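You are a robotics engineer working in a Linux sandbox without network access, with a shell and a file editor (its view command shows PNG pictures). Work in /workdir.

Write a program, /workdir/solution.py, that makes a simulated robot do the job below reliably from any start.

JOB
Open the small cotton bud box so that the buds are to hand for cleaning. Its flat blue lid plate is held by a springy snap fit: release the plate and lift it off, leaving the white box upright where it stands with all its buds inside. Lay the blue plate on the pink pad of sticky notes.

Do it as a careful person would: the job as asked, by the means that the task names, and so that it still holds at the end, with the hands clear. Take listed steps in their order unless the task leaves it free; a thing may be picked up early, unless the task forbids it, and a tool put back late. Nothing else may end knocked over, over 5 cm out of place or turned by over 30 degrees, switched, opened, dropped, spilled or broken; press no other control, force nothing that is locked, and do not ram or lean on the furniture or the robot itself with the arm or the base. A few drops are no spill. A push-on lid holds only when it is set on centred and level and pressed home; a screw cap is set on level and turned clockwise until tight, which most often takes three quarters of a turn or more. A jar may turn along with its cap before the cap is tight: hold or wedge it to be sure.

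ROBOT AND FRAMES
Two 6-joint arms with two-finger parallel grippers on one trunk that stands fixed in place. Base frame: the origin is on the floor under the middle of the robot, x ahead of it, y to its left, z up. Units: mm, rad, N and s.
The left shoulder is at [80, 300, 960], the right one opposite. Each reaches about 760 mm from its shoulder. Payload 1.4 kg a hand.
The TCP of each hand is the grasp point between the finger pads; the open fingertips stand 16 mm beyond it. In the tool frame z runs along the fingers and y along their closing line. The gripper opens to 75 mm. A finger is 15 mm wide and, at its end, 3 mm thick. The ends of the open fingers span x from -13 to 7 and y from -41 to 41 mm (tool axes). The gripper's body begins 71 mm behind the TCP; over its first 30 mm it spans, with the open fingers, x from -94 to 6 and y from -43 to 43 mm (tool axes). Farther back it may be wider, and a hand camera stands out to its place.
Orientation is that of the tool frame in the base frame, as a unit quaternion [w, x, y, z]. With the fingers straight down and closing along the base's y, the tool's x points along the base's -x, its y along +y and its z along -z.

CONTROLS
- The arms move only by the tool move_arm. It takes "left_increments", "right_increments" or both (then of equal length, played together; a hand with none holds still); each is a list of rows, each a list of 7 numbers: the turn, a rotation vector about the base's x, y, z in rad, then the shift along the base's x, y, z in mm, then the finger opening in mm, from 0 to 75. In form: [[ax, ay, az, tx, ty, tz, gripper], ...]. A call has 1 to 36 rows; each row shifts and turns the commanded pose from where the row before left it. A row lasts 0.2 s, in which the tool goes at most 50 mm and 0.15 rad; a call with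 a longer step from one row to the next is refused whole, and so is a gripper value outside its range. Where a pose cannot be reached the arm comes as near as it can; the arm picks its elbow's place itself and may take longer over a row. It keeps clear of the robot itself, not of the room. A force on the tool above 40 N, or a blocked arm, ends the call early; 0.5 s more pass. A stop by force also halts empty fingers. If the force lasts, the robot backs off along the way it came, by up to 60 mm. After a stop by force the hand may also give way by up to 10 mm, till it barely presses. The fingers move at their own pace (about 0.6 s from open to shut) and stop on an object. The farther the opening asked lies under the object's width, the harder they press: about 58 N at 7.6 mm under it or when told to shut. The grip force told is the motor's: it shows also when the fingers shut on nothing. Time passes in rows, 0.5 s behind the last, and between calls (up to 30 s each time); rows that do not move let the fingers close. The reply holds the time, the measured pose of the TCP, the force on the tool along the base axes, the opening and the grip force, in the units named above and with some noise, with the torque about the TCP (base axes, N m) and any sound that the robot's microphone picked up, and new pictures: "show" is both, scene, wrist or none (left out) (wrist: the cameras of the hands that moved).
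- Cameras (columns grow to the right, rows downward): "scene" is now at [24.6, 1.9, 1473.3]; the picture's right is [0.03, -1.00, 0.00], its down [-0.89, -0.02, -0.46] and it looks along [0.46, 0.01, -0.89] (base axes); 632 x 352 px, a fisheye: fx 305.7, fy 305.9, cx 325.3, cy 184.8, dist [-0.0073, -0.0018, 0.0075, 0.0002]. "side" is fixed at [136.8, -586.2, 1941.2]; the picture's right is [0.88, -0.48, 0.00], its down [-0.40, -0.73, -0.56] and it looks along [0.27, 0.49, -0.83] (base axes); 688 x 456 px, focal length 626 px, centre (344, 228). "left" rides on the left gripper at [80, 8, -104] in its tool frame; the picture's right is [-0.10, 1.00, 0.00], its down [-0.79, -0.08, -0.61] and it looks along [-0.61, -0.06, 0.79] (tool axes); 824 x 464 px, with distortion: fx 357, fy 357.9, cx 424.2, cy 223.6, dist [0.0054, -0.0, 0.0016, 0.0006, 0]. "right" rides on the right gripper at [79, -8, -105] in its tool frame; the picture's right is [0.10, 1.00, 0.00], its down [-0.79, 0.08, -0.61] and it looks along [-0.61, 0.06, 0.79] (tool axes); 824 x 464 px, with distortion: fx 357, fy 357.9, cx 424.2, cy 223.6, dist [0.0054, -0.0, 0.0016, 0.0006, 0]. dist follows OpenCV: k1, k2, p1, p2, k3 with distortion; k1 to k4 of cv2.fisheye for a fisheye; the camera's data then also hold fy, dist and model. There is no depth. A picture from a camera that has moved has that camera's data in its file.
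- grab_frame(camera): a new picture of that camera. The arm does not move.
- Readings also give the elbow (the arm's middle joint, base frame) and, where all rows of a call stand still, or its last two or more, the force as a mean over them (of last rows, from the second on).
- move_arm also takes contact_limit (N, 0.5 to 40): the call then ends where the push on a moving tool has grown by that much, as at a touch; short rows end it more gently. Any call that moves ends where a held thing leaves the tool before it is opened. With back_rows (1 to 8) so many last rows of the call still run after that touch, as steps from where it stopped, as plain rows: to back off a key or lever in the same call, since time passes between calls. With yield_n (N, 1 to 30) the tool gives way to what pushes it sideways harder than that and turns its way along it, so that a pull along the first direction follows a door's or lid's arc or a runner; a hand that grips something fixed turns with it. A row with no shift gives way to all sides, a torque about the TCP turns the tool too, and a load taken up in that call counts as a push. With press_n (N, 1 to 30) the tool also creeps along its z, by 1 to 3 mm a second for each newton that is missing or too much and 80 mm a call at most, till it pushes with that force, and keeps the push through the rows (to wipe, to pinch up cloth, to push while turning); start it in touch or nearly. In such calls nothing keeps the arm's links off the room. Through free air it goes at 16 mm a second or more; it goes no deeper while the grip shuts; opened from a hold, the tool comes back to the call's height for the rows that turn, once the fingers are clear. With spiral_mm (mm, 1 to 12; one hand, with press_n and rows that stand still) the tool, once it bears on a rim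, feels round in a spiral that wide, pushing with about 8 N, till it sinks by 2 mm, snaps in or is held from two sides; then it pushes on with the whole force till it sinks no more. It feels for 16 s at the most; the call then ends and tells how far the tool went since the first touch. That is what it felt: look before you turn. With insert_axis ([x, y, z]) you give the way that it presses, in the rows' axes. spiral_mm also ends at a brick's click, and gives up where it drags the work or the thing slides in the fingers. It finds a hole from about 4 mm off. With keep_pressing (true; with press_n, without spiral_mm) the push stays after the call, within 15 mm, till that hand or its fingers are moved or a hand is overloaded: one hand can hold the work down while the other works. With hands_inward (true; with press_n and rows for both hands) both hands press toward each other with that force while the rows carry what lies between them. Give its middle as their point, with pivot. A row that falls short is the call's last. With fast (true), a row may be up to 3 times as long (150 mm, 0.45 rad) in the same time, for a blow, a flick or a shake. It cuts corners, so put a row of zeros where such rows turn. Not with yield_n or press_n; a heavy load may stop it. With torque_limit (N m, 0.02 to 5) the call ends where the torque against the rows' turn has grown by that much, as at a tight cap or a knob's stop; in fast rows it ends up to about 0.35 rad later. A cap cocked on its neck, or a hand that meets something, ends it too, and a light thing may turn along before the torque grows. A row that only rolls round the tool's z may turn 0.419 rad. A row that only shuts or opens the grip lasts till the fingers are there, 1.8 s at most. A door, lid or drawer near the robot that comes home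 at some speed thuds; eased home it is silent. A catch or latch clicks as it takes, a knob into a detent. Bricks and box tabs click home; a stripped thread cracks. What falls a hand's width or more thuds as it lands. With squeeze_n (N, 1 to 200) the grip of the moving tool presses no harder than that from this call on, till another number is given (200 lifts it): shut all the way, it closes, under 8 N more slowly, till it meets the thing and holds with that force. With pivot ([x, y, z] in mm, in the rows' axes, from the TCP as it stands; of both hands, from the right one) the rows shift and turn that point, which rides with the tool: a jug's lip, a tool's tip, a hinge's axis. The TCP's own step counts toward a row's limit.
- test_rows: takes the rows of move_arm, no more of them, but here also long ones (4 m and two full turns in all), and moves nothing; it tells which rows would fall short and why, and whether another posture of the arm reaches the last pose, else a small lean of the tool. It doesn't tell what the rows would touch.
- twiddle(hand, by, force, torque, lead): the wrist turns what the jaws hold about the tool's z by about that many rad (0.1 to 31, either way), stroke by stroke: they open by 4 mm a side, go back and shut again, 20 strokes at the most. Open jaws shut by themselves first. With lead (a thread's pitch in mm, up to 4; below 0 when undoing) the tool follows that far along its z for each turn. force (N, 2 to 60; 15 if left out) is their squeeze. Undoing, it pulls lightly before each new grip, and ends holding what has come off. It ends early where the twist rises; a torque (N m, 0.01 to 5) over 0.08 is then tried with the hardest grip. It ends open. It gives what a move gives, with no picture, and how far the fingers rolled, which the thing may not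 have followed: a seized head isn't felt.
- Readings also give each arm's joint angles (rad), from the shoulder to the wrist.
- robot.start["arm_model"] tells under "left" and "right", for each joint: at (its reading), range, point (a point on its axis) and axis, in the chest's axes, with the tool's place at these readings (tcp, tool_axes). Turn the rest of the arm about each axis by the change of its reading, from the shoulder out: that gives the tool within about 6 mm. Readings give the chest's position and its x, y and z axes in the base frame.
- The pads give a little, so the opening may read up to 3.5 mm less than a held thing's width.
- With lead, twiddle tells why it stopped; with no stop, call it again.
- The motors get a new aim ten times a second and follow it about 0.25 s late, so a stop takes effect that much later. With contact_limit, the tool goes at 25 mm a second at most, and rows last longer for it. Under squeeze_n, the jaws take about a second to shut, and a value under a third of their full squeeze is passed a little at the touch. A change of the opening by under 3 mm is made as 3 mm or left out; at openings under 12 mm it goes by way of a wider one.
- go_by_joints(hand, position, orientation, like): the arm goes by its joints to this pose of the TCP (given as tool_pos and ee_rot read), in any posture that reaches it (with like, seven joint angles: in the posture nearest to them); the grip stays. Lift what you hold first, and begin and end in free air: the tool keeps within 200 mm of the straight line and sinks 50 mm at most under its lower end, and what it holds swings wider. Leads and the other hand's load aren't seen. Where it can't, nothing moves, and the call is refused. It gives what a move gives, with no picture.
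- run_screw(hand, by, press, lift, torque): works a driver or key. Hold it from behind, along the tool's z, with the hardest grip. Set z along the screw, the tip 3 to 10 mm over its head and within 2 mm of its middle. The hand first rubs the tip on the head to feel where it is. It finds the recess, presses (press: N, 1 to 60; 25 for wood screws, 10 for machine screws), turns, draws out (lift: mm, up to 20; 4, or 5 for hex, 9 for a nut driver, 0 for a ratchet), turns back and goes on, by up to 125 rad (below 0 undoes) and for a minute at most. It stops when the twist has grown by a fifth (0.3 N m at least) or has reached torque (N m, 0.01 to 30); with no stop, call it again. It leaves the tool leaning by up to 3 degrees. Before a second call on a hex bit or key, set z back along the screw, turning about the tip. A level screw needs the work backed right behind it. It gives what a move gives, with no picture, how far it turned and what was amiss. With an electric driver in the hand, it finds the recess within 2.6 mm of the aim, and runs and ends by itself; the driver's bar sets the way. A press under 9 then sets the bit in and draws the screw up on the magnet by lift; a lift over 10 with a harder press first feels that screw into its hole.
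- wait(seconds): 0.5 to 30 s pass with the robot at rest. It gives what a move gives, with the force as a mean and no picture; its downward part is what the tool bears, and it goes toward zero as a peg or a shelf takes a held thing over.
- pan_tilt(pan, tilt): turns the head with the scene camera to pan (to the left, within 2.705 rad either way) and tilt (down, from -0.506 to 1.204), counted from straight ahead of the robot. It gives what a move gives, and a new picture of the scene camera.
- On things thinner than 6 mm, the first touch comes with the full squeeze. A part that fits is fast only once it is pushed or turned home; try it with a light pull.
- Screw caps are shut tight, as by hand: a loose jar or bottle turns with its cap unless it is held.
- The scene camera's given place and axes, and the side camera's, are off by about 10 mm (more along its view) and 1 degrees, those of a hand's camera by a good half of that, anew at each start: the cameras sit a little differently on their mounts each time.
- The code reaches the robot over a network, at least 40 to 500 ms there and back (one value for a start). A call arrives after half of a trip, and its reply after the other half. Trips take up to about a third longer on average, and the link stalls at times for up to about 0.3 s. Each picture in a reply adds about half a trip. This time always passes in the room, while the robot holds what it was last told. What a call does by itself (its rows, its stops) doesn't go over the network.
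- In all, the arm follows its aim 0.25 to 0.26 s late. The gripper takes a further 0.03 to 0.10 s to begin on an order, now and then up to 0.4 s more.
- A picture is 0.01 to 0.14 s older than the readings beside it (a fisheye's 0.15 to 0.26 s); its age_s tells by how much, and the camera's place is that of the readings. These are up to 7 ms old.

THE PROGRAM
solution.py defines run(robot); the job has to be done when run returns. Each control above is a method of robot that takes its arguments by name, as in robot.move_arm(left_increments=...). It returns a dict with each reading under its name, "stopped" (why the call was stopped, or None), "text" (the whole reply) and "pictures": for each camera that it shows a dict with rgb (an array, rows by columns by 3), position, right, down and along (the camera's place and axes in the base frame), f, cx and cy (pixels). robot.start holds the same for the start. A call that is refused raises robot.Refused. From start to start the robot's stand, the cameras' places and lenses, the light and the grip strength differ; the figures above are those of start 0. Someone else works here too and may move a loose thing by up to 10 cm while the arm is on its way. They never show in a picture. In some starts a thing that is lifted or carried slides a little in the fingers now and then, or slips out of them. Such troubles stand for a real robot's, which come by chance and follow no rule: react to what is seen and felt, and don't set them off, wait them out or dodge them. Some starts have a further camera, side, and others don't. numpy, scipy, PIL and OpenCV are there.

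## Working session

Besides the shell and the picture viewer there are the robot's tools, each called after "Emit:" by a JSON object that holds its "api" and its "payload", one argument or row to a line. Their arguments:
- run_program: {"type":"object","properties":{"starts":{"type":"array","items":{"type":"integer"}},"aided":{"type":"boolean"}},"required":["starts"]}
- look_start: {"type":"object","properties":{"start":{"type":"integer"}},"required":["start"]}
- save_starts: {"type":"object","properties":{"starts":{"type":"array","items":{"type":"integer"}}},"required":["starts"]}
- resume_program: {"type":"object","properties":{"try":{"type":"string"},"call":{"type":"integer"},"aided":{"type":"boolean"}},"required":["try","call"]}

Start 0 reads:
time_s: 0.0
left_tool_pos: [398.6, 297.8, 885.6]
left_ee_rot: [0.003, 0.005, 1.0, 0.0]
left_wrist_force: [-0.1, 0.0, -0.7]
left_moment: [0.0, -0.04, -0.02]
left_grip_width: 75.0
left_grip_force: 0.1
left_joint angles: [0.007, 0.464, 0.0, 1.627, 1.044, 1.569, -0.003]
left_elbow: [197.9, 299.0, 1195.9]
right_tool_pos: [396.3, -302.5, 884.3]
right_ee_rot: [-0.002, 0.0, 1.0, -0.003]
right_wrist_force: [-1.0, -0.7, -0.5]
right_moment: [-0.01, 0.03, 0.03]
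right_grip_width: 75.0
right_grip_force: 0.2
right_joint angles: [-0.003, 0.468, 0.0, 1.628, 1.047, 1.576, -0.005]
right_elbow: [199.0, -300.8, 1195.9]
chest position: [-0.1, 0.0, 959.9]
chest axes: [[1.0, 0.0, 0.0], [0.0, 1.0, 0.0], [0.0, 0.0, 1.0]]
head pan, tilt: [0.026, 1.091]
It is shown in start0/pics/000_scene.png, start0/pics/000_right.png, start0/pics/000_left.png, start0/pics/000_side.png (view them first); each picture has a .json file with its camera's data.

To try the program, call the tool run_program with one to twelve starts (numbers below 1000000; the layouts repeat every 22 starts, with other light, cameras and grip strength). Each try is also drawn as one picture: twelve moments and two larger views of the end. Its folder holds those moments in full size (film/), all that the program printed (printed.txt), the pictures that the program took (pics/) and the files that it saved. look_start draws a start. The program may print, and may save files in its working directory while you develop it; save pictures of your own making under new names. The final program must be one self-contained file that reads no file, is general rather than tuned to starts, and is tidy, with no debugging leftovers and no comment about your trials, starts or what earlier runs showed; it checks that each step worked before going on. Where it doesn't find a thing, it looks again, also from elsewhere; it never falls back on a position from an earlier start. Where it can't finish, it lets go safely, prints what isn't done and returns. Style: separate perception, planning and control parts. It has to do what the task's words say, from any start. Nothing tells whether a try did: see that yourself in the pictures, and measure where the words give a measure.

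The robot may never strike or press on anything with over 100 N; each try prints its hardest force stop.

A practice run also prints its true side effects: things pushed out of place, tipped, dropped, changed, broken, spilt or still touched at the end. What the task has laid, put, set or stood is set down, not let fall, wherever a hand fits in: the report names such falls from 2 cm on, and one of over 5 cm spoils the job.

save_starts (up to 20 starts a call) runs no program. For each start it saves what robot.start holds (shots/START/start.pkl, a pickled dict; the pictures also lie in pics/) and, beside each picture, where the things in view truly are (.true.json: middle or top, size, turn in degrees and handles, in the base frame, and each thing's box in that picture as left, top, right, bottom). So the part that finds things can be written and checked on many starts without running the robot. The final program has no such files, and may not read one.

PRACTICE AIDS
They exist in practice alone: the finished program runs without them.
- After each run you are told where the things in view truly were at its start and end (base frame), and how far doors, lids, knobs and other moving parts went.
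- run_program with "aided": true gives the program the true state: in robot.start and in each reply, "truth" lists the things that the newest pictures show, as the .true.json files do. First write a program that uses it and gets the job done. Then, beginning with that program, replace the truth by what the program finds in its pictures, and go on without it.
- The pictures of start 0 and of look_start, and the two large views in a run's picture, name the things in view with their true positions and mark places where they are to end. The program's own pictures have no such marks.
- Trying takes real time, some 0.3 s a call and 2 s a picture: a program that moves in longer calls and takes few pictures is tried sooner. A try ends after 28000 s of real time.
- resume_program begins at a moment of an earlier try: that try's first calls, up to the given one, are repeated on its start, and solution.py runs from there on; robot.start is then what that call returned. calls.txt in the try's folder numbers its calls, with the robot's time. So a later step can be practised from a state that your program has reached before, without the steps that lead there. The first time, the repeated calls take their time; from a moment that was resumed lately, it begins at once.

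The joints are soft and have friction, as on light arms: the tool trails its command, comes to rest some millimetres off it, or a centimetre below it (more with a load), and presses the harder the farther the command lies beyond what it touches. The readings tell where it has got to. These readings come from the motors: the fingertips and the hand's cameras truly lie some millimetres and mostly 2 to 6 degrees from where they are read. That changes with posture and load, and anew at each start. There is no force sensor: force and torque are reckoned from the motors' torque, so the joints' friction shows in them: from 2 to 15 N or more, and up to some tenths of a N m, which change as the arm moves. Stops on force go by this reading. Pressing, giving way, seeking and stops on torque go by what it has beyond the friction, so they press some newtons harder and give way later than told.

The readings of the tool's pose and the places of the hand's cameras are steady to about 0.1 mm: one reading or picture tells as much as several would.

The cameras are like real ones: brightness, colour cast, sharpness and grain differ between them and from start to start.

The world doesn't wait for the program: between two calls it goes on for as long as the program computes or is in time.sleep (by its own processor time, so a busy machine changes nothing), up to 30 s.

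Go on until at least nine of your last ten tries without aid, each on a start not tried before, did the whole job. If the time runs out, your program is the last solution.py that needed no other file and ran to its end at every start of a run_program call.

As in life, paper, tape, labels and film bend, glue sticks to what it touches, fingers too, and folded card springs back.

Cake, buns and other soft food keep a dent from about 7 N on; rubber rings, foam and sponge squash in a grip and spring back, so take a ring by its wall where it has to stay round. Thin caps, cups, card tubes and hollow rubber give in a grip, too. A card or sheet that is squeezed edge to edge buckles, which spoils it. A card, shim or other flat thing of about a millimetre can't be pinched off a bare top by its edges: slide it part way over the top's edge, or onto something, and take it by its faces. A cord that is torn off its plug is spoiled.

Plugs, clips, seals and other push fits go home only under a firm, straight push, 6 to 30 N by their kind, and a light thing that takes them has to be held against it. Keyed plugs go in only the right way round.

```bash
cd /workdir; ls -laR . | head -50; for f in start0/pics/*.json; do echo $f; cat $f; echo; done; nproc; free -g; python3 -c "import cv2, numpy, scipy; print(cv2.__version__, numpy.__version__, scipy.__version__)"
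```

```text
.:
total 16
drwxr-xr-x  4 agent agent 4096 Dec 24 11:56 .
drwxr-xr-x 22 root  root  4096 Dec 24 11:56 ..
drwxr-xr-x  2 agent agent 4096 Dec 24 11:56 pics
drwxr-xr-x  3 agent agent 4096 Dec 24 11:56 start0

./pics:
total 8
drwxr-xr-x 2 agent agent 4096 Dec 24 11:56 .
drwxr-xr-x 4 agent agent 4096 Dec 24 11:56 ..

./start0:
total 12
drwxr-xr-x 3 agent agent 4096 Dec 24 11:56 .
drwxr-xr-x 4 agent agent 4096 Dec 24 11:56 ..
drwxr-xr-x 2 agent agent 4096 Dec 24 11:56 pics

./start0/pics:
total 1824
drwxr-xr-x 2 agent agent   4096 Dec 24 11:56 .
drwxr-xr-x 3 agent agent   4096 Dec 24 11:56 ..
-rw-r--r-- 1 agent agent    270 Jan  1  1970 000_left.json
-rw-r--r-- 1 agent agent 509566 Jan  1  1970 000_left.png
-rw-r--r-- 1 agent agent    271 Jan  1  1970 000_right.json
-rw-r--r-- 1 agent agent 532877 Jan  1  1970 000_right.png
-rw-r--r-- 1 agent agent    270 Jan  1  1970 000_scene.json
-rw-r--r-- 1 agent agent 331671 Jan  1  1970 000_scene.png
-rw-r--r-- 1 agent agent    196 Jan  1  1970 000_side.json
-rw-r--r-- 1 agent agent 462278 Jan  1  1970 000_side.png
start0/pics/000_left.json
{"position": [318.1, 305.6, 989.8], "right": [0.1081, 0.9941, 0.0005], "down": [0.782, -0.0854, 0.6175], "along": [0.6139, -0.0663, -0.7866], "f": 357.0, "cx": 424.2, "cy": 223.6, "fy": 357.9, "dist": [0.0054, -0.0, 0.0016, 0.0006, 0], "model": "radial", "age_s": 0.019}
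start0/pics/000_right.json
{"position": [317.3, -310.5, 988.7], "right": [-0.0971, 0.9953, -0.0049], "down": [0.7887, 0.0799, 0.6096], "along": [0.607, 0.0553, -0.7927], "f": 357.0, "cx": 424.2, "cy": 223.6, "fy": 357.9, "dist": [0.0054, -0.0, 0.0016, 0.0006, 0], "model": "radial", "age_s": 0.041}
start0/pics/000_scene.json
{"position": [24.6, 1.9, 1473.3], "right": [0.0266, -0.9996, 0.0], "down": [-0.8869, -0.0236, -0.4613], "along": [0.4611, 0.0123, -0.8873], "f": 305.7, "cx": 325.3, "cy": 184.8, "fy": 305.9, "dist": [-0.0073, -0.0018, 0.0075, 0.0002], "model": "fisheye", "age_s": 0.248}
start0/pics/000_side.json
{"position": [136.8, -586.2, 1941.2], "right": [0.8765, -0.4814, 0.0], "down": [-0.4004, -0.729, -0.5552], "along": [0.2673, 0.4866, -0.8317], "f": 626.4, "cx": 344.0, "cy": 228.0, "age_s": 0.038}
2
               total        used        free      shared  buff/cache   available
Mem:               3           0           3           0           0           3
Swap:              0           0           0
4.12.0 2.3.5 1.16.1
```

View /workdir/start0/pics/000_scene.png

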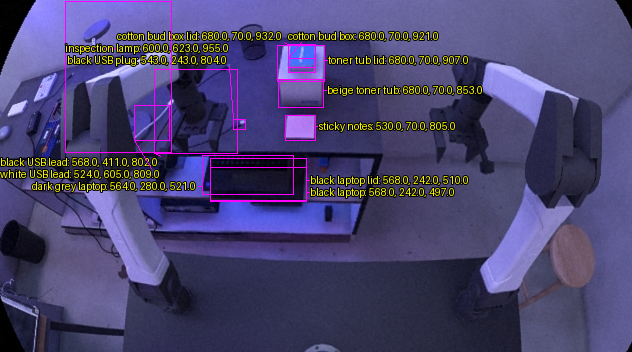

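View /workdir/start0/pics/000_right.png

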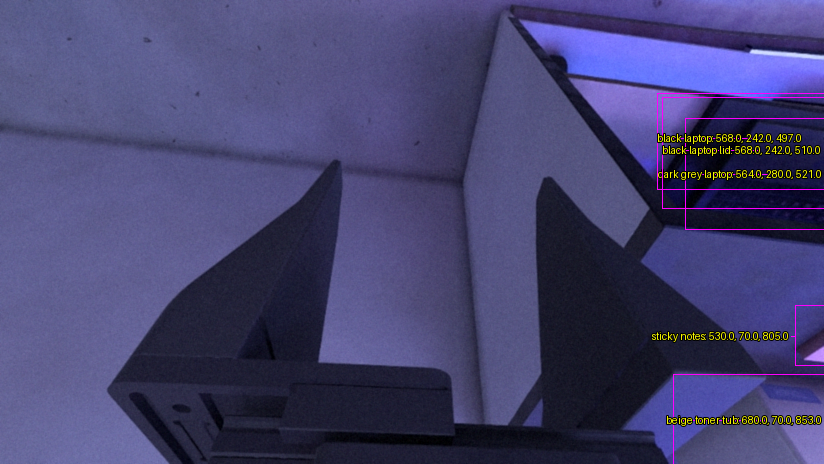

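View /workdir/start0/pics/000_left.png

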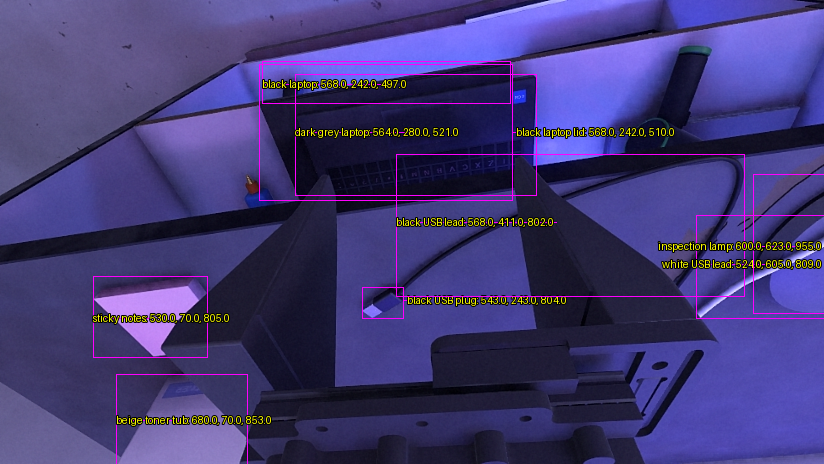

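View /workdir/start0/pics/000_side.png

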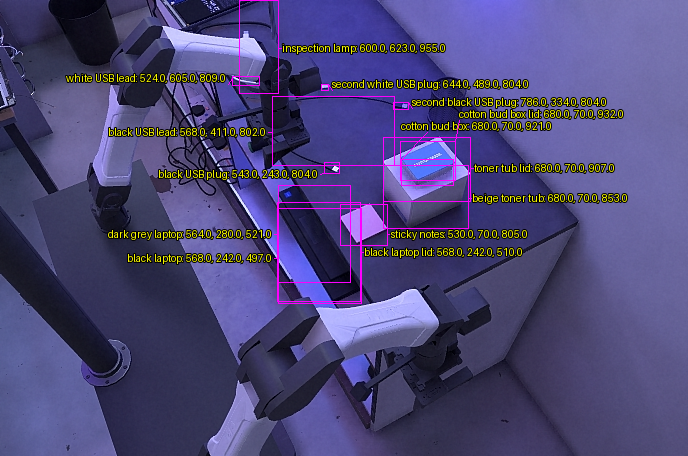

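Emit:
{"api": "save_starts", "payload": {
  "starts": [0,1,2,3,4,5,6,7,8,9,10,11]
}}

```text
shots/0: start.pkl, pics/000_scene.true.json, pics/000_right.true.json, pics/000_left.true.json, pics/000_side.true.json
shots/1: start.pkl, pics/000_scene.true.json, pics/000_right.true.json, pics/000_left.true.json, pics/000_side.true.json
shots/2: start.pkl, pics/000_scene.true.json, pics/000_right.true.json, pics/000_left.true.json, pics/000_side.true.json
shots/3: start.pkl, pics/000_scene.true.json, pics/000_right.true.json, pics/000_left.true.json, pics/000_side.true.json
shots/4: start.pkl, pics/000_scene.true.json, pics/000_right.true.json, pics/000_left.true.json, pics/000_side.true.json
shots/5: start.pkl, pics/000_scene.true.json, pics/000_right.true.json, pics/000_left.true.json, pics/000_side.true.json
shots/6: start.pkl, pics/000_scene.true.json, pics/000_right.true.json, pics/000_left.true.json, pics/000_side.true.json
shots/7: start.pkl, pics/000_scene.true.json, pics/000_right.true.json, pics/000_left.true.json, pics/000_side.true.json
shots/8: start.pkl, pics/000_scene.true.json, pics/000_right.true.json, pics/000_left.true.json, pics/000_side.true.json
shots/9: start.pkl, pics/000_scene.true.json, pics/000_right.true.json, pics/000_left.true.json, pics/000_side.true.json
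shots/10: start.pkl, pics/000_scene.true.json, pics/000_right.true.json, pics/000_left.true.json, pics/000_side.true.json
shots/11: start.pkl, pics/000_scene.true.json, pics/000_right.true.json, pics/000_left.true.json, pics/000_side.true.json
```

Emit:
{"api": "look_start", "payload": {
  "start": 1
}}

```text
time_s: 0.0
left_tool_pos: [394.0, 299.1, 890.2]
left_ee_rot: [-0.006, 0.002, 1.0, -0.003]
left_wrist_force: [-0.4, 0.5, 0.5]
left_moment: [0.0, 0.02, -0.02]
left_grip_width: 75.1
left_grip_force: 0.1
left_joint angles: [0.0, 0.463, 0.0, 1.616, 1.077, 1.564, -0.003]
left_elbow: [197.8, 300.0, 1196.1]
right_tool_pos: [396.7, -302.5, 884.6]
right_ee_rot: [-0.001, -0.001, 1.0, -0.003]
right_wrist_force: [-1.2, -0.4, 0.8]
right_moment: [-0.02, -0.04, 0.01]
right_grip_width: 75.1
right_grip_force: 0.0
right_joint angles: [-0.003, 0.468, 0.0, 1.628, 1.045, 1.578, -0.005]
right_elbow: [199.1, -301.0, 1196.1]
chest position: [0.2, -0.0, 960.1]
chest axes: [[1.0, 0.0, 0.0], [0.0, 1.0, 0.0], [0.0, 0.0, 1.0]]
head pan, tilt: [-0.391, 0.476]
pictures: runs/002_start1/pics/000_scene.png, runs/002_start1/pics/000_right.png, runs/002_start1/pics/000_left.png, runs/002_start1/pics/000_side.png
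```

```bash
cd /workdir; cat shots/0/pics/000_scene.true.json; echo; python3 -c "
import pickle
d=pickle.load(open('shots/0/start.pkl','rb'))
for k,v in d.items():
    if k=='pictures':
        for c,p in v.items(): print(c,{a:(b if a!='rgb' else b.shape) for a,b in p.items()})
    else: print(repr(k),v)
"
```

```text
{"time_s": 0.0, "things": [{"name": "cotton bud box", "centre": [680.0, 70.0, 921.0], "size": [90.0, 66.0, 22.0], "yaw": 0.0, "tilt": 0, "foot_top_z": [910.0, 932.0], "box": [288, 58, 315, 72]}, {"name": "black USB plug", "centre": [543.0, 243.0, 804.0], "size": [34.0, 15.0, 8.0], "yaw": -59.0, "tilt": 0, "foot_top_z": [800.0, 808.0], "box": [233, 119, 245, 129]}, {"name": "black USB lead", "centre": [568.0, 411.0, 802.0], "corners": [[632.0, 455.0, 802.0], [453.0, 479.0, 802.0], [535.0, 258.0, 804.0], [773.0, 345.0, 804.0]], "top_z": 804.0, "box": [154, 69, 237, 153]}, {"name": "sticky notes", "centre": [530.0, 70.0, 805.0], "size": [76.0, 76.0, 10.0], "yaw": 0.0, "tilt": 0, "foot_top_z": [800.0, 810.0], "box": [285, 115, 315, 140]}, {"name": "second white USB plug", "centre": [644.0, 489.0, 804.0], "size": [34.0, 15.0, 8.0], "yaw": -23.0, "tilt": 0, "foot_top_z": [800.0, 808.0]}, {"name": "white USB lead", "centre": [524.0, 605.0, 809.0], "corners": [[549.0, 748.0, 804.0], [463.0, 638.0, 808.0], [563.0, 523.0, 809.0], [629.0, 496.0, 804.0]], "top_z": 820.0, "box": [134, 105, 169, 140]}, {"name": "toner tub lid", "centre": [680.0, 70.0, 907.0], "size": [143.0, 118.0, 7.0], "yaw": 0.0, "tilt": 0, "foot_top_z": [903.0, 910.0], "box": [277, 45, 324, 81]}, {"name": "cotton bud box lid", "centre": [680.0, 70.0, 932.0], "size": [92.0, 68.0, 5.0], "yaw": 0.0, "tilt": 0, "foot_top_z": [929.0, 934.0], "box": [288, 44, 315, 67]}, {"name": "beige toner tub", "centre":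 [680.0, 70.0, 853.0], "size": [140.0, 115.0, 106.0], "yaw": 0.0, "tilt": 0, "foot_top_z": [800.0, 906.0], "box": [278, 79, 323, 107]}, {"name": "inspection lamp", "centre": [600.0, 623.0, 955.0], "size": [265.0, 140.0, 310.0], "yaw": 20.0, "tilt": 0, "foot_top_z": [800.0, 1110.0], "box": [65, 1, 171, 152]}, {"name": "second black USB plug", "centre": [786.0, 334.0, 804.0], "size": [34.0, 15.0, 8.0], "yaw": -42.0, "tilt": 0, "foot_top_z": [800.0, 808.0]}, {"name": "dark grey laptop", "centre": [564.0, 280.0, 521.0], "size": [320.0, 192.0, 15.0], "yaw": -90.0, "tilt": 0, "foot_top_z": [513.0, 528.0], "box": [202, 155, 293, 194]}, {"name": "black laptop lid", "centre": [568.0, 242.0, 510.0], "handles": [[453.0, 243.0, 510.0]], "moves": "turns", "axis": [0.01, 1.0, 0.0], "pivot": [685.0, 240.0, 508.0], "now": -0.0, "shut_open": [0.0, 135.0], "box": [210, 158, 306, 200]}, {"name": "black laptop", "centre": [568.0, 242.0, 497.0], "size": [340.0, 235.0, 15.0], "yaw": -91.0, "tilt": 0, "foot_top_z": [490.0, 505.0], "box": [210, 167, 306, 201]}]}
'stopped' None
'text' time_s: 0.0
left_tool_pos: [398.6, 297.8, 885.6]
left_ee_rot: [0.003, 0.005, 1.0, 0.0]
left_wrist_force: [-0.1, 0.0, -0.7]
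left_moment: [0.0, -0.04, -0.02]
left_grip_width: 75.0
left_grip_force: 0.1
left_joint angles: [0.007, 0.464, 0.0, 1.627, 1.044, 1.569, -0.003]
left_elbow: [197.9, 299.0, 1195.9]
right_tool_pos: [396.3, -302.5, 884.3]
right_ee_rot: [-0.002, 0.0, 1.0, -0.003]
right_wrist_force: [-1.0, -0.7, -0.5]
right_moment: [-0.01, 0.03, 0.03]
right_grip_width: 75.0
right_grip_force: 0.2
right_joint angles: [-0.003, 0.468, 0.0, 1.628, 1.047, 1.576, -0.005]
right_elbow: [199.0, -300.8, 1195.9]
chest position: [-0.1, 0.0, 959.9]
chest axes: [[1.0, 0.0, 0.0], [0.0, 1.0, 0.0], [0.0, 0.0, 1.0]]
head pan, tilt: [0.026, 1.091]
'time_s' 0.0
'left_tool_pos' [398.6, 297.8, 885.6]
'left_ee_rot' [0.003, 0.005, 1.0, 0.0]
'left_wrist_force' [-0.1, 0.0, -0.7]
'left_moment' [0.0, -0.04, -0.02]
'left_grip_width' 75.0
'left_grip_force' 0.1
'left_joint angles' [0.007, 0.464, 0.0, 1.627, 1.044, 1.569, -0.003]
'left_elbow' [197.9, 299.0, 1195.9]
'right_tool_pos' [396.3, -302.5, 884.3]
'right_ee_rot' [-0.002, 0.0, 1.0, -0.003]
'right_wrist_force' [-1.0, -0.7, -0.5]
'right_moment' [-0.01, 0.03, 0.03]
'right_grip_width' 75.0
'right_grip_force' 0.2
'right_joint angles' [-0.003, 0.468, 0.0, 1.628, 1.047, 1.576, -0.005]
'right_elbow' [199.0, -300.8, 1195.9]
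'chest position' [-0.1, 0.0, 959.9]
'chest axes' [[1.0, 0.0, 0.0], [0.0, 1.0, 0.0], [0.0, 0.0, 1.0]]
'head pan, tilt' [0.026, 1.091]
scene {'position': array([  24.6,    1.9, 1473.3]), 'right': array([ 0.0266, -0.9996,  0.    ]), 'down': array([-0.8869, -0.0236, -0.4613]), 'along': array([ 0.4611,  0.0123, -0.8873]), 'f': 305.7, 'cx': 325.3, 'cy': 184.8, 'fy': 305.9, 'dist': array([-0.0073, -0.0018,  0.0075,  0.0002]), 'model': 'fisheye', 'age_s': 0.248, 'rgb': (352, 632, 3)}
right {'position': array([ 317.3, -310.5,  988.7]), 'right': array([-0.0971,  0.9953, -0.0049]), 'down': array([0.7887, 0.0799, 0.6096]), 'along': array([ 0.607 ,  0.0553, -0.7927]), 'f': 357.0, 'cx': 424.2, 'cy': 223.6, 'fy': 357.9, 'dist': array([ 0.0054, -0.    ,  0.0016,  0.0006,  0.    ]), 'model': 'radial', 'age_s': 0.041, 'rgb': (464, 824, 3)}
left {'position': array([318.1, 305.6, 989.8]), 'right': array([1.081e-01, 9.941e-01, 5.000e-04]), 'down': array([ 0.782 , -0.0854,  0.6175]), 'along': array([ 0.6139, -0.0663, -0.7866]), 'f': 357.0, 'cx': 424.2, 'cy': 223.6, 'fy': 357.9, 'dist': array([ 0.0054, -0.    ,  0.0016,  0.0006,  0.    ]), 'model': 'radial', 'age_s': 0.019, 'rgb': (464, 824, 3)}
side {'position': array([ 136.8, -586.2, 1941.2]), 'right': array([ 0.8765, -0.4814,  0.    ]), 'down': array([-0.4004, -0.729 , -0.5552]), 'along': array([ 0.2673,  0.4866, -0.8317]), 'f': 626.4, 'cx': 344.0, 'cy': 228.0, 'age_s': 0.038, 'rgb': (456, 688, 3)}
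'arm_model' {'left': {'at': [0.00646, 0.46513, 0.0, 1.62595, 1.04353, 1.56992, -0.00349], 'range': [[-2.58309, 3.01942], [-1.53589, 2.05949], [0.0, 0.0], [0.03491, 3.05433], [-1.53589, 1.53589], [0.03491, 3.10669], [-2.05949, 2.05949]], 'point': [[60.0, 300.0, -40.9], [80.0, 299.8, 0.0], [80.0, 299.8, 0.0], [198.4, 299.1, 236.0], [440.8, 297.5, 166.2], [480.8, 297.3, 92.5], [441.6, 297.5, 56.9]], 'axis': [[0.0, 0.0, -1.0], [0.0064, 1.0, 0.0], [0.0, 0.0, 0.0], [0.0064, 1.0, 0.0], [0.0064, 1.0, 0.0], [1.0, -0.0064, 0.007], [-0.007, 0.0009, 1.0]], 'slides': [False, False, False, False, False, False, False], 'tcp': [398.5, 297.8, -74.4], 'tool_axes': [[-0.9999, 0.01, -0.007], [0.01, 1.0, -0.0009], [0.007, -0.0009, -1.0]]}, 'right': {'at': [-0.00384, 0.46775, 0.0, 1.62874, 1.04772, 1.57656, -0.00454], 'range': [[-2.58309, 3.01942], [-1.53589, 2.05949], [0.0, 0.0], [0.03491, 3.05433], [-1.53589, 1.53589], [0.03491, 3.10669], [-2.05949, 2.05949]], 'point': [[60.0, -300.0, -40.9], [80.0, -300.1, 0.0], [80.0, -300.1, 0.0], [199.0, -300.5, 235.6], [441.1, -301.5, 164.6], [480.4, -301.6, 90.5], [440.8, -301.7, 55.3]], 'axis': [[0.0, 0.0, 1.0], [0.0039, 1.0, 0.0], [0.0, 0.0, 0.0], [0.0039, 1.0, 0.0], [0.0039, 1.0, 0.0], [-1.0, 0.0039, 0.0026], [-0.0027, -0.0058, -1.0]], 'slides': [False, False, False, False, False, False, False], 'tcp': [396.4, -302.5, -75.6], 'tool_axes': [[-1.0, -0.0007, 0.0027], [-0.0007, 1.0, -0.0058], [-0.0027, -0.0058, -1.0]]}}
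```

Emit:
{"api": "save_starts", "payload": {
  "starts": [12,13,14,15,16,17,18,19,20,21]
}}

```text
shots/12: start.pkl, pics/000_scene.true.json, pics/000_right.true.json, pics/000_left.true.json, pics/000_side.true.json
shots/13: start.pkl, pics/000_scene.true.json, pics/000_right.true.json, pics/000_left.true.json, pics/000_side.true.json
shots/14: start.pkl, pics/000_scene.true.json, pics/000_right.true.json, pics/000_left.true.json, pics/000_side.true.json
shots/15: start.pkl, pics/000_scene.true.json, pics/000_right.true.json, pics/000_left.true.json, pics/000_side.true.json
shots/16: start.pkl, pics/000_scene.true.json, pics/000_right.true.json, pics/000_left.true.json, pics/000_side.true.json
shots/17: start.pkl, pics/000_scene.true.json, pics/000_right.true.json, pics/000_left.true.json, pics/000_side.true.json
shots/18: start.pkl, pics/000_scene.true.json, pics/000_right.true.json, pics/000_left.true.json, pics/000_side.true.json
shots/19: start.pkl, pics/000_scene.true.json, pics/000_right.true.json, pics/000_left.true.json, pics/000_side.true.json
shots/20: start.pkl, pics/000_scene.true.json, pics/000_right.true.json, pics/000_left.true.json, pics/000_side.true.json
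shots/21: start.pkl, pics/000_scene.true.json, pics/000_right.true.json, pics/000_left.true.json, pics/000_side.true.json
```

```bash
cd /workdir; cat > list.py <<'E'
import pickle, json, glob
for s in range(22):
    d=pickle.load(open(f'shots/{s}/start.pkl','rb'))
    th={}
    for f in glob.glob(f'shots/{s}/pics/*.true.json'):
        for t in json.load(open(f))['things']: th[t['name']]=t
    print(s, d['head pan, tilt'], list(d['pictures']), d['left_tool_pos'], d['right_tool_pos'], d['chest position'])
    for n in ['cotton bud box','cotton bud box lid','sticky notes','beige toner tub']:
        t=th.get(n)
        if t: print('    ',n,t['centre'],t['size'],t['yaw'])
    print('    others:',[(n,t['centre']) for n,t in th.items() if n not in ['cotton bud box','cotton bud box lid','sticky notes','beige toner tub','toner tub lid'] and t['centre'][2]>790 and abs(t['centre'][1])<450])
E
python3 list.py
python3 - <<'E'
import pickle, numpy as np, cv2
ims=[pickle.load(open(f'/workdir/shots/{s}/start.pkl','rb'))['pictures']['scene']['rgb'] for s in range(22)]
ims=[cv2.resize(i,(632,352)) for i in ims]
ims+= [np.zeros_like(ims[0])]*2
for k in range(2):
    m=np.vstack([np.hstack(ims[k*12+r*3:k*12+r*3+3]) for r in range(4)])
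    cv2.imwrite(f'/workdir/m{k}.png',m[...,::-1])
E
```

```text
0 [0.026, 1.091] ['scene', 'right', 'left', 'side'] [398.6, 297.8, 885.6] [396.3, -302.5, 884.3] [-0.1, 0.0, 959.9]
     cotton bud box [680.0, 70.0, 921.0] [90.0, 66.0, 22.0] 0.0
     cotton bud box lid [680.0, 70.0, 932.0] [92.0, 68.0, 5.0] 0.0
     sticky notes [530.0, 70.0, 805.0] [76.0, 76.0, 10.0] 0.0
     beige toner tub [680.0, 70.0, 853.0] [140.0, 115.0, 106.0] 0.0
    others: [('black USB plug', [543.0, 243.0, 804.0]), ('black USB lead', [568.0, 411.0, 802.0]), ('second black USB plug', [786.0, 334.0, 804.0])]
1 [-0.391, 0.476] ['scene', 'right', 'left', 'side'] [394.0, 299.1, 890.2] [396.7, -302.5, 884.6] [0.2, -0.0, 960.1]
     cotton bud box [730.0, 20.0, 921.0] [90.0, 66.0, 22.0] 0.0
     cotton bud box lid [730.0, 20.0, 932.0] [92.0, 68.0, 5.0] 0.0
     sticky notes [580.0, 20.0, 805.0] [76.0, 76.0, 10.0] 0.0
     beige toner tub [730.0, 20.0, 853.0] [140.0, 115.0, 106.0] 0.0
    others: [('black USB plug', [593.0, 193.0, 804.0]), ('black USB lead', [618.0, 361.0, 802.0]), ('second white USB plug', [694.0, 439.0, 804.0]), ('second black USB plug', [836.0, 284.0, 804.0])]
2 [0.377, 1.18] ['scene', 'right', 'left', 'side'] [399.2, 299.8, 884.6] [397.2, -301.0, 884.4] [-0.2, 0.0, 960.1]
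     cotton bud box [680.0, 20.0, 921.0] [90.0, 66.0, 22.0] 0.0
     cotton bud box lid [680.0, 20.0, 932.0] [92.0, 68.0, 5.0] 0.0
     sticky notes [530.0, 20.0, 805.0] [76.0, 76.0, 10.0] 0.0
     beige toner tub [680.0, 20.0, 853.0] [140.0, 115.0, 106.0] 0.0
    others: [('black USB plug', [543.0, 193.0, 804.0]), ('black USB lead', [568.0, 361.0, 802.0]), ('second white USB plug', [644.0, 439.0, 804.0]), ('second black USB plug', [786.0, 284.0, 804.0])]
3 [-0.45, 0.702] ['scene', 'right', 'left', 'side'] [398.0, 300.6, 885.8] [397.0, -301.9, 884.6] [-0.0, -0.0, 959.9]
     cotton bud box [680.0, 70.0, 921.0] [90.0, 66.0, 22.0] 0.0
     cotton bud box lid [680.0, 70.0, 932.0] [92.0, 68.0, 5.0] 0.0
     sticky notes [530.0, 70.0, 805.0] [76.0, 76.0, 10.0] 0.0
     beige toner tub [680.0, 70.0, 853.0] [140.0, 115.0, 106.0] 0.0
    others: [('black USB plug', [543.0, 243.0, 804.0]), ('black USB lead', [568.0, 411.0, 802.0]), ('second black USB plug', [786.0, 334.0, 804.0])]
4 [-0.061, 0.642] ['scene', 'right', 'left', 'side'] [398.6, 300.2, 884.5] [397.7, -299.6, 884.3] [0.0, 0.1, 960.1]
     cotton bud box [730.0, 20.0, 921.0] [90.0, 66.0, 22.0] 0.0
     cotton bud box lid [730.0, 20.0, 932.0] [92.0, 68.0, 5.0] 0.0
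     sticky notes [580.0, 20.0, 805.0] [76.0, 76.0, 10.0] 0.0
     beige toner tub [730.0, 20.0, 853.0] [140.0, 115.0, 106.0] 0.0
    others: [('black USB plug', [593.0, 193.0, 804.0]), ('black USB lead', [618.0, 361.0, 802.0]), ('second white USB plug', [694.0, 439.0, 804.0]), ('second black USB plug', [836.0, 284.0, 804.0])]
5 [-0.34, 0.752] ['scene', 'right', 'left', 'side'] [397.9, 299.8, 885.6] [397.5, -302.6, 884.5] [0.2, 0.0, 960.2]
     cotton bud box [680.0, 20.0, 921.0] [90.0, 66.0, 22.0] 0.0
     cotton bud box lid [680.0, 20.0, 932.0] [92.0, 68.0, 5.0] 0.0
     sticky notes [530.0, 20.0, 805.0] [76.0, 76.0, 10.0] 0.0
     beige toner tub [680.0, 20.0, 853.0] [140.0, 115.0, 106.0] 0.0
    others: [('black USB plug', [543.0, 193.0, 804.0]), ('black USB lead', [568.0, 361.0, 802.0]), ('second white USB plug', [644.0, 439.0, 804.0]), ('second black USB plug', [786.0, 284.0, 804.0])]
6 [0.456, 1.119] ['scene', 'right', 'left', 'side'] [396.8, 303.0, 885.6] [397.0, -300.4, 884.5] [-0.0, -0.0, 960.1]
     cotton bud box [680.0, 70.0, 921.0] [90.0, 66.0, 22.0] 0.0
     cotton bud box lid [680.0, 70.0, 932.0] [92.0, 68.0, 5.0] 0.0
     sticky notes [530.0, 70.0, 805.0] [76.0, 76.0, 10.0] 0.0
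     beige toner tub [680.0, 70.0, 853.0] [140.0, 115.0, 106.0] 0.0
    others: [('black USB plug', [543.0, 243.0, 804.0]), ('black USB lead', [568.0, 411.0, 802.0]), ('second black USB plug', [786.0, 334.0, 804.0])]
7 [-0.433, 0.49] ['scene', 'right', 'left', 'side'] [396.9, 299.3, 884.8] [396.8, -300.6, 884.3] [-0.1, 0.0, 959.8]
     cotton bud box [730.0, 20.0, 921.0] [90.0, 66.0, 22.0] 0.0
     cotton bud box lid [730.0, 20.0, 932.0] [92.0, 68.0, 5.0] 0.0
     sticky notes [580.0, 20.0, 805.0] [76.0, 76.0, 10.0] 0.0
     beige toner tub [730.0, 20.0, 853.0] [140.0, 115.0, 106.0] 0.0
    others: [('black USB plug', [593.0, 193.0, 804.0]), ('black USB lead', [618.0, 361.0, 802.0]), ('second white USB plug', [694.0, 439.0, 804.0]), ('second black USB plug', [836.0, 284.0, 804.0])]
8 [-0.298, 0.445] ['scene', 'right', 'left', 'side'] [396.8, 299.0, 885.5] [397.1, -302.2, 884.6] [0.1, -0.0, 960.0]
     cotton bud box [680.0, 20.0, 921.0] [90.0, 66.0, 22.0] 0.0
     cotton bud box lid [680.0, 20.0, 932.0] [92.0, 68.0, 5.0] 0.0
     sticky notes [530.0, 20.0, 805.0] [76.0, 76.0, 10.0] 0.0
     beige toner tub [680.0, 20.0, 853.0] [140.0, 115.0, 106.0] 0.0
    others: [('black USB plug', [543.0, 193.0, 804.0]), ('black USB lead', [568.0, 361.0, 802.0]), ('second white USB plug', [644.0, 439.0, 804.0]), ('second black USB plug', [786.0, 284.0, 804.0])]
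9 [-0.377, 1.201] ['scene', 'right', 'left', 'side'] [397.5, 300.8, 885.6] [397.5, -299.8, 884.4] [-0.0, -0.1, 960.0]
     cotton bud box [680.0, 70.0, 921.0] [90.0, 66.0, 22.0] 0.0
     cotton bud box lid [680.0, 70.0, 932.0] [92.0, 68.0, 5.0] 0.0
     sticky notes [530.0, 70.0, 805.0] [76.0, 76.0, 10.0] 0.0
     beige toner tub [680.0, 70.0, 853.0] [140.0, 115.0, 106.0] 0.0
    others: [('black USB plug', [543.0, 243.0, 804.0]), ('black USB lead', [568.0, 411.0, 802.0]), ('second black USB plug', [786.0, 334.0, 804.0])]
10 [-0.201, 0.67] ['scene', 'right', 'left', 'side'] [397.2, 299.8, 885.0] [397.9, -299.6, 884.3] [0.0, -0.0, 960.0]
     cotton bud box [730.0, 20.0, 921.0] [90.0, 66.0, 22.0] 0.0
     cotton bud box lid [730.0, 20.0, 932.0] [92.0, 68.0, 5.0] 0.0
     sticky notes [580.0, 20.0, 805.0] [76.0, 76.0, 10.0] 0.0
     beige toner tub [730.0, 20.0, 853.0] [140.0, 115.0, 106.0] 0.0
    others: [('black USB plug', [593.0, 193.0, 804.0]), ('black USB lead', [618.0, 361.0, 802.0]), ('second white USB plug', [694.0, 439.0, 804.0]), ('second black USB plug', [836.0, 284.0, 804.0])]
11 [0.115, 1.176] ['scene', 'right', 'left', 'side'] [398.0, 298.5, 885.5] [398.2, -302.7, 884.4] [0.0, -0.2, 960.1]
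     cotton bud box [680.0, 20.0, 921.0] [90.0, 66.0, 22.0] 0.0
     cotton bud box lid [680.0, 20.0, 932.0] [92.0, 68.0, 5.0] 0.0
     sticky notes [530.0, 20.0, 805.0] [76.0, 76.0, 10.0] 0.0
     beige toner tub [680.0, 20.0, 853.0] [140.0, 115.0, 106.0] 0.0
    others: [('black USB plug', [543.0, 193.0, 804.0]), ('black USB lead', [568.0, 361.0, 802.0]), ('second white USB plug', [644.0, 439.0, 804.0]), ('second black USB plug', [786.0, 284.0, 804.0])]
12 [-0.225, 0.747] ['scene', 'right', 'left', 'side'] [397.8, 299.2, 885.1] [398.0, -300.4, 884.4] [-0.0, -0.0, 960.0]
     cotton bud box [730.0, 20.0, 921.0] [90.0, 66.0, 22.0] 0.0
     cotton bud box lid [730.0, 20.0, 932.0] [92.0, 68.0, 5.0] 0.0
     sticky notes [580.0, 20.0, 805.0] [76.0, 76.0, 10.0] 0.0
     beige toner tub [730.0, 20.0, 853.0] [140.0, 115.0, 106.0] 0.0
    others: [('black USB plug', [593.0, 193.0, 804.0]), ('black USB lead', [618.0, 361.0, 802.0]), ('second white USB plug', [694.0, 439.0, 804.0]), ('second black USB plug', [836.0, 284.0, 804.0])]
13 [0.461, 0.445] ['scene', 'right', 'left', 'side'] [397.7, 299.3, 885.0] [394.1, -301.3, 884.3] [-0.1, -0.0, 960.2]
     cotton bud box [680.0, 20.0, 921.0] [90.0, 66.0, 22.0] 0.0
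     cotton bud box lid [680.0, 20.0, 932.0] [92.0, 68.0, 5.0] 0.0
     sticky notes [530.0, 20.0, 805.0] [76.0, 76.0, 10.0] 0.0
     beige toner tub [680.0, 20.0, 853.0] [140.0, 115.0, 106.0] 0.0
    others: [('black USB plug', [543.0, 193.0, 804.0]), ('black USB lead', [568.0, 361.0, 802.0]), ('second white USB plug', [644.0, 439.0, 804.0]), ('second black USB plug', [786.0, 284.0, 804.0])]
14 [0.344, 0.436] ['scene', 'right', 'left', 'side'] [399.3, 299.3, 885.7] [398.4, -299.7, 884.5] [0.1, -0.0, 959.9]
     cotton bud box [730.0, 20.0, 921.0] [90.0, 66.0, 22.0] 0.0
     cotton bud box lid [730.0, 20.0, 932.0] [92.0, 68.0, 5.0] 0.0
     sticky notes [580.0, 20.0, 805.0] [76.0, 76.0, 10.0] 0.0
     beige toner tub [730.0, 20.0, 853.0] [140.0, 115.0, 106.0] 0.0
    others: [('black USB plug', [593.0, 193.0, 804.0]), ('black USB lead', [618.0, 361.0, 802.0]), ('second white USB plug', [694.0, 439.0, 804.0]), ('second black USB plug', [836.0, 284.0, 804.0])]
15 [-0.312, 0.606] ['scene', 'right', 'left', 'side'] [396.6, 299.4, 884.9] [396.8, -302.9, 884.4] [0.2, 0.0, 960.0]
     cotton bud box [680.0, 20.0, 921.0] [90.0, 66.0, 22.0] 0.0
     cotton bud box lid [680.0, 20.0, 932.0] [92.0, 68.0, 5.0] 0.0
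     sticky notes [530.0, 20.0, 805.0] [76.0, 76.0, 10.0] 0.0
     beige toner tub [680.0, 20.0, 853.0] [140.0, 115.0, 106.0] 0.0
    others: [('black USB plug', [543.0, 193.0, 804.0]), ('black USB lead', [568.0, 361.0, 802.0]), ('second white USB plug', [644.0, 439.0, 804.0]), ('second black USB plug', [786.0, 284.0, 804.0])]
16 [-0.405, 1.042] ['scene', 'right', 'left', 'side'] [396.8, 299.6, 884.8] [398.2, -301.3, 884.6] [-0.1, 0.1, 960.0]
     cotton bud box [680.0, 20.0, 921.0] [90.0, 66.0, 22.0] 0.0
     cotton bud box lid [680.0, 20.0, 932.0] [92.0, 68.0, 5.0] 0.0
     sticky notes [530.0, 20.0, 805.0] [76.0, 76.0, 10.0] 0.0
     beige toner tub [680.0, 20.0, 853.0] [140.0, 115.0, 106.0] 0.0
    others: [('black USB plug', [543.0, 193.0, 804.0]), ('black USB lead', [568.0, 361.0, 802.0]), ('second white USB plug', [644.0, 439.0, 804.0]), ('second black USB plug', [786.0, 284.0, 804.0])]
17 [-0.504, 1.157] ['scene', 'right', 'left', 'side'] [399.4, 301.6, 885.6] [397.1, -301.1, 884.8] [0.2, -0.0, 959.9]
     cotton bud box [680.0, 20.0, 921.0] [90.0, 66.0, 22.0] 0.0
     cotton bud box lid [680.0, 20.0, 932.0] [92.0, 68.0, 5.0] 0.0
     sticky notes [530.0, 20.0, 805.0] [76.0, 76.0, 10.0] 0.0
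     beige toner tub [680.0, 20.0, 853.0] [140.0, 115.0, 106.0] 0.0
    others: [('black USB plug', [543.0, 193.0, 804.0]), ('black USB lead', [568.0, 361.0, 802.0]), ('second white USB plug', [644.0, 439.0, 804.0]), ('second black USB plug', [786.0, 284.0, 804.0])]
18 [0.511, 1.201] ['scene', 'right', 'left', 'side'] [398.9, 300.6, 885.1] [398.7, -299.9, 884.4] [0.1, 0.1, 959.9]
     cotton bud box [680.0, 20.0, 921.0] [90.0, 66.0, 22.0] 0.0
     cotton bud box lid [680.0, 20.0, 932.0] [92.0, 68.0, 5.0] 0.0
     sticky notes [530.0, 20.0, 805.0] [76.0, 76.0, 10.0] 0.0
     beige toner tub [680.0, 20.0, 853.0] [140.0, 115.0, 106.0] 0.0
    others: [('black USB plug', [543.0, 193.0, 804.0]), ('black USB lead', [568.0, 361.0, 802.0]), ('second white USB plug', [644.0, 439.0, 804.0]), ('second black USB plug', [786.0, 284.0, 804.0])]
19 [-0.431, 1.002] ['scene', 'right', 'left', 'side'] [396.8, 299.0, 885.4] [396.4, -302.3, 884.5] [-0.1, -0.1, 959.8]
     cotton bud box [680.0, 20.0, 921.0] [90.0, 66.0, 22.0] 0.0
     cotton bud box lid [680.0, 20.0, 932.0] [92.0, 68.0, 5.0] 0.0
     sticky notes [530.0, 20.0, 805.0] [76.0, 76.0, 10.0] 0.0
     beige toner tub [680.0, 20.0, 853.0] [140.0, 115.0, 106.0] 0.0
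    others: [('black USB plug', [543.0, 193.0, 804.0]), ('black USB lead', [568.0, 361.0, 802.0]), ('second white USB plug', [644.0, 439.0, 804.0]), ('second black USB plug', [786.0, 284.0, 804.0])]
20 [0.503, 0.674] ['scene', 'right', 'left', 'side'] [396.7, 300.9, 885.3] [398.3, -302.7, 884.8] [0.1, -0.1, 960.0]
     cotton bud box [680.0, 20.0, 921.0] [90.0, 66.0, 22.0] 0.0
     cotton bud box lid [680.0, 20.0, 932.0] [92.0, 68.0, 5.0] 0.0
     sticky notes [530.0, 20.0, 805.0] [76.0, 76.0, 10.0] 0.0
     beige toner tub [680.0, 20.0, 853.0] [140.0, 115.0, 106.0] 0.0
    others: [('black USB plug', [543.0, 193.0, 804.0]), ('black USB lead', [568.0, 361.0, 802.0]), ('second white USB plug', [644.0, 439.0, 804.0]), ('second black USB plug', [786.0, 284.0, 804.0])]
21 [0.363, 0.717] ['scene', 'right', 'left', 'side'] [397.8, 302.6, 885.7] [397.3, -301.3, 884.4] [0.0, -0.1, 959.9]
     cotton bud box [680.0, 20.0, 921.0] [90.0, 66.0, 22.0] 0.0
     cotton bud box lid [680.0, 20.0, 932.0] [92.0, 68.0, 5.0] 0.0
     sticky notes [530.0, 20.0, 805.0] [76.0, 76.0, 10.0] 0.0
     beige toner tub [680.0, 20.0, 853.0] [140.0, 115.0, 106.0] 0.0
    others: [('black USB plug', [543.0, 193.0, 804.0]), ('black USB lead', [568.0, 361.0, 802.0]), ('second white USB plug', [644.0, 439.0, 804.0]), ('second black USB plug', [786.0, 284.0, 804.0])]
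```

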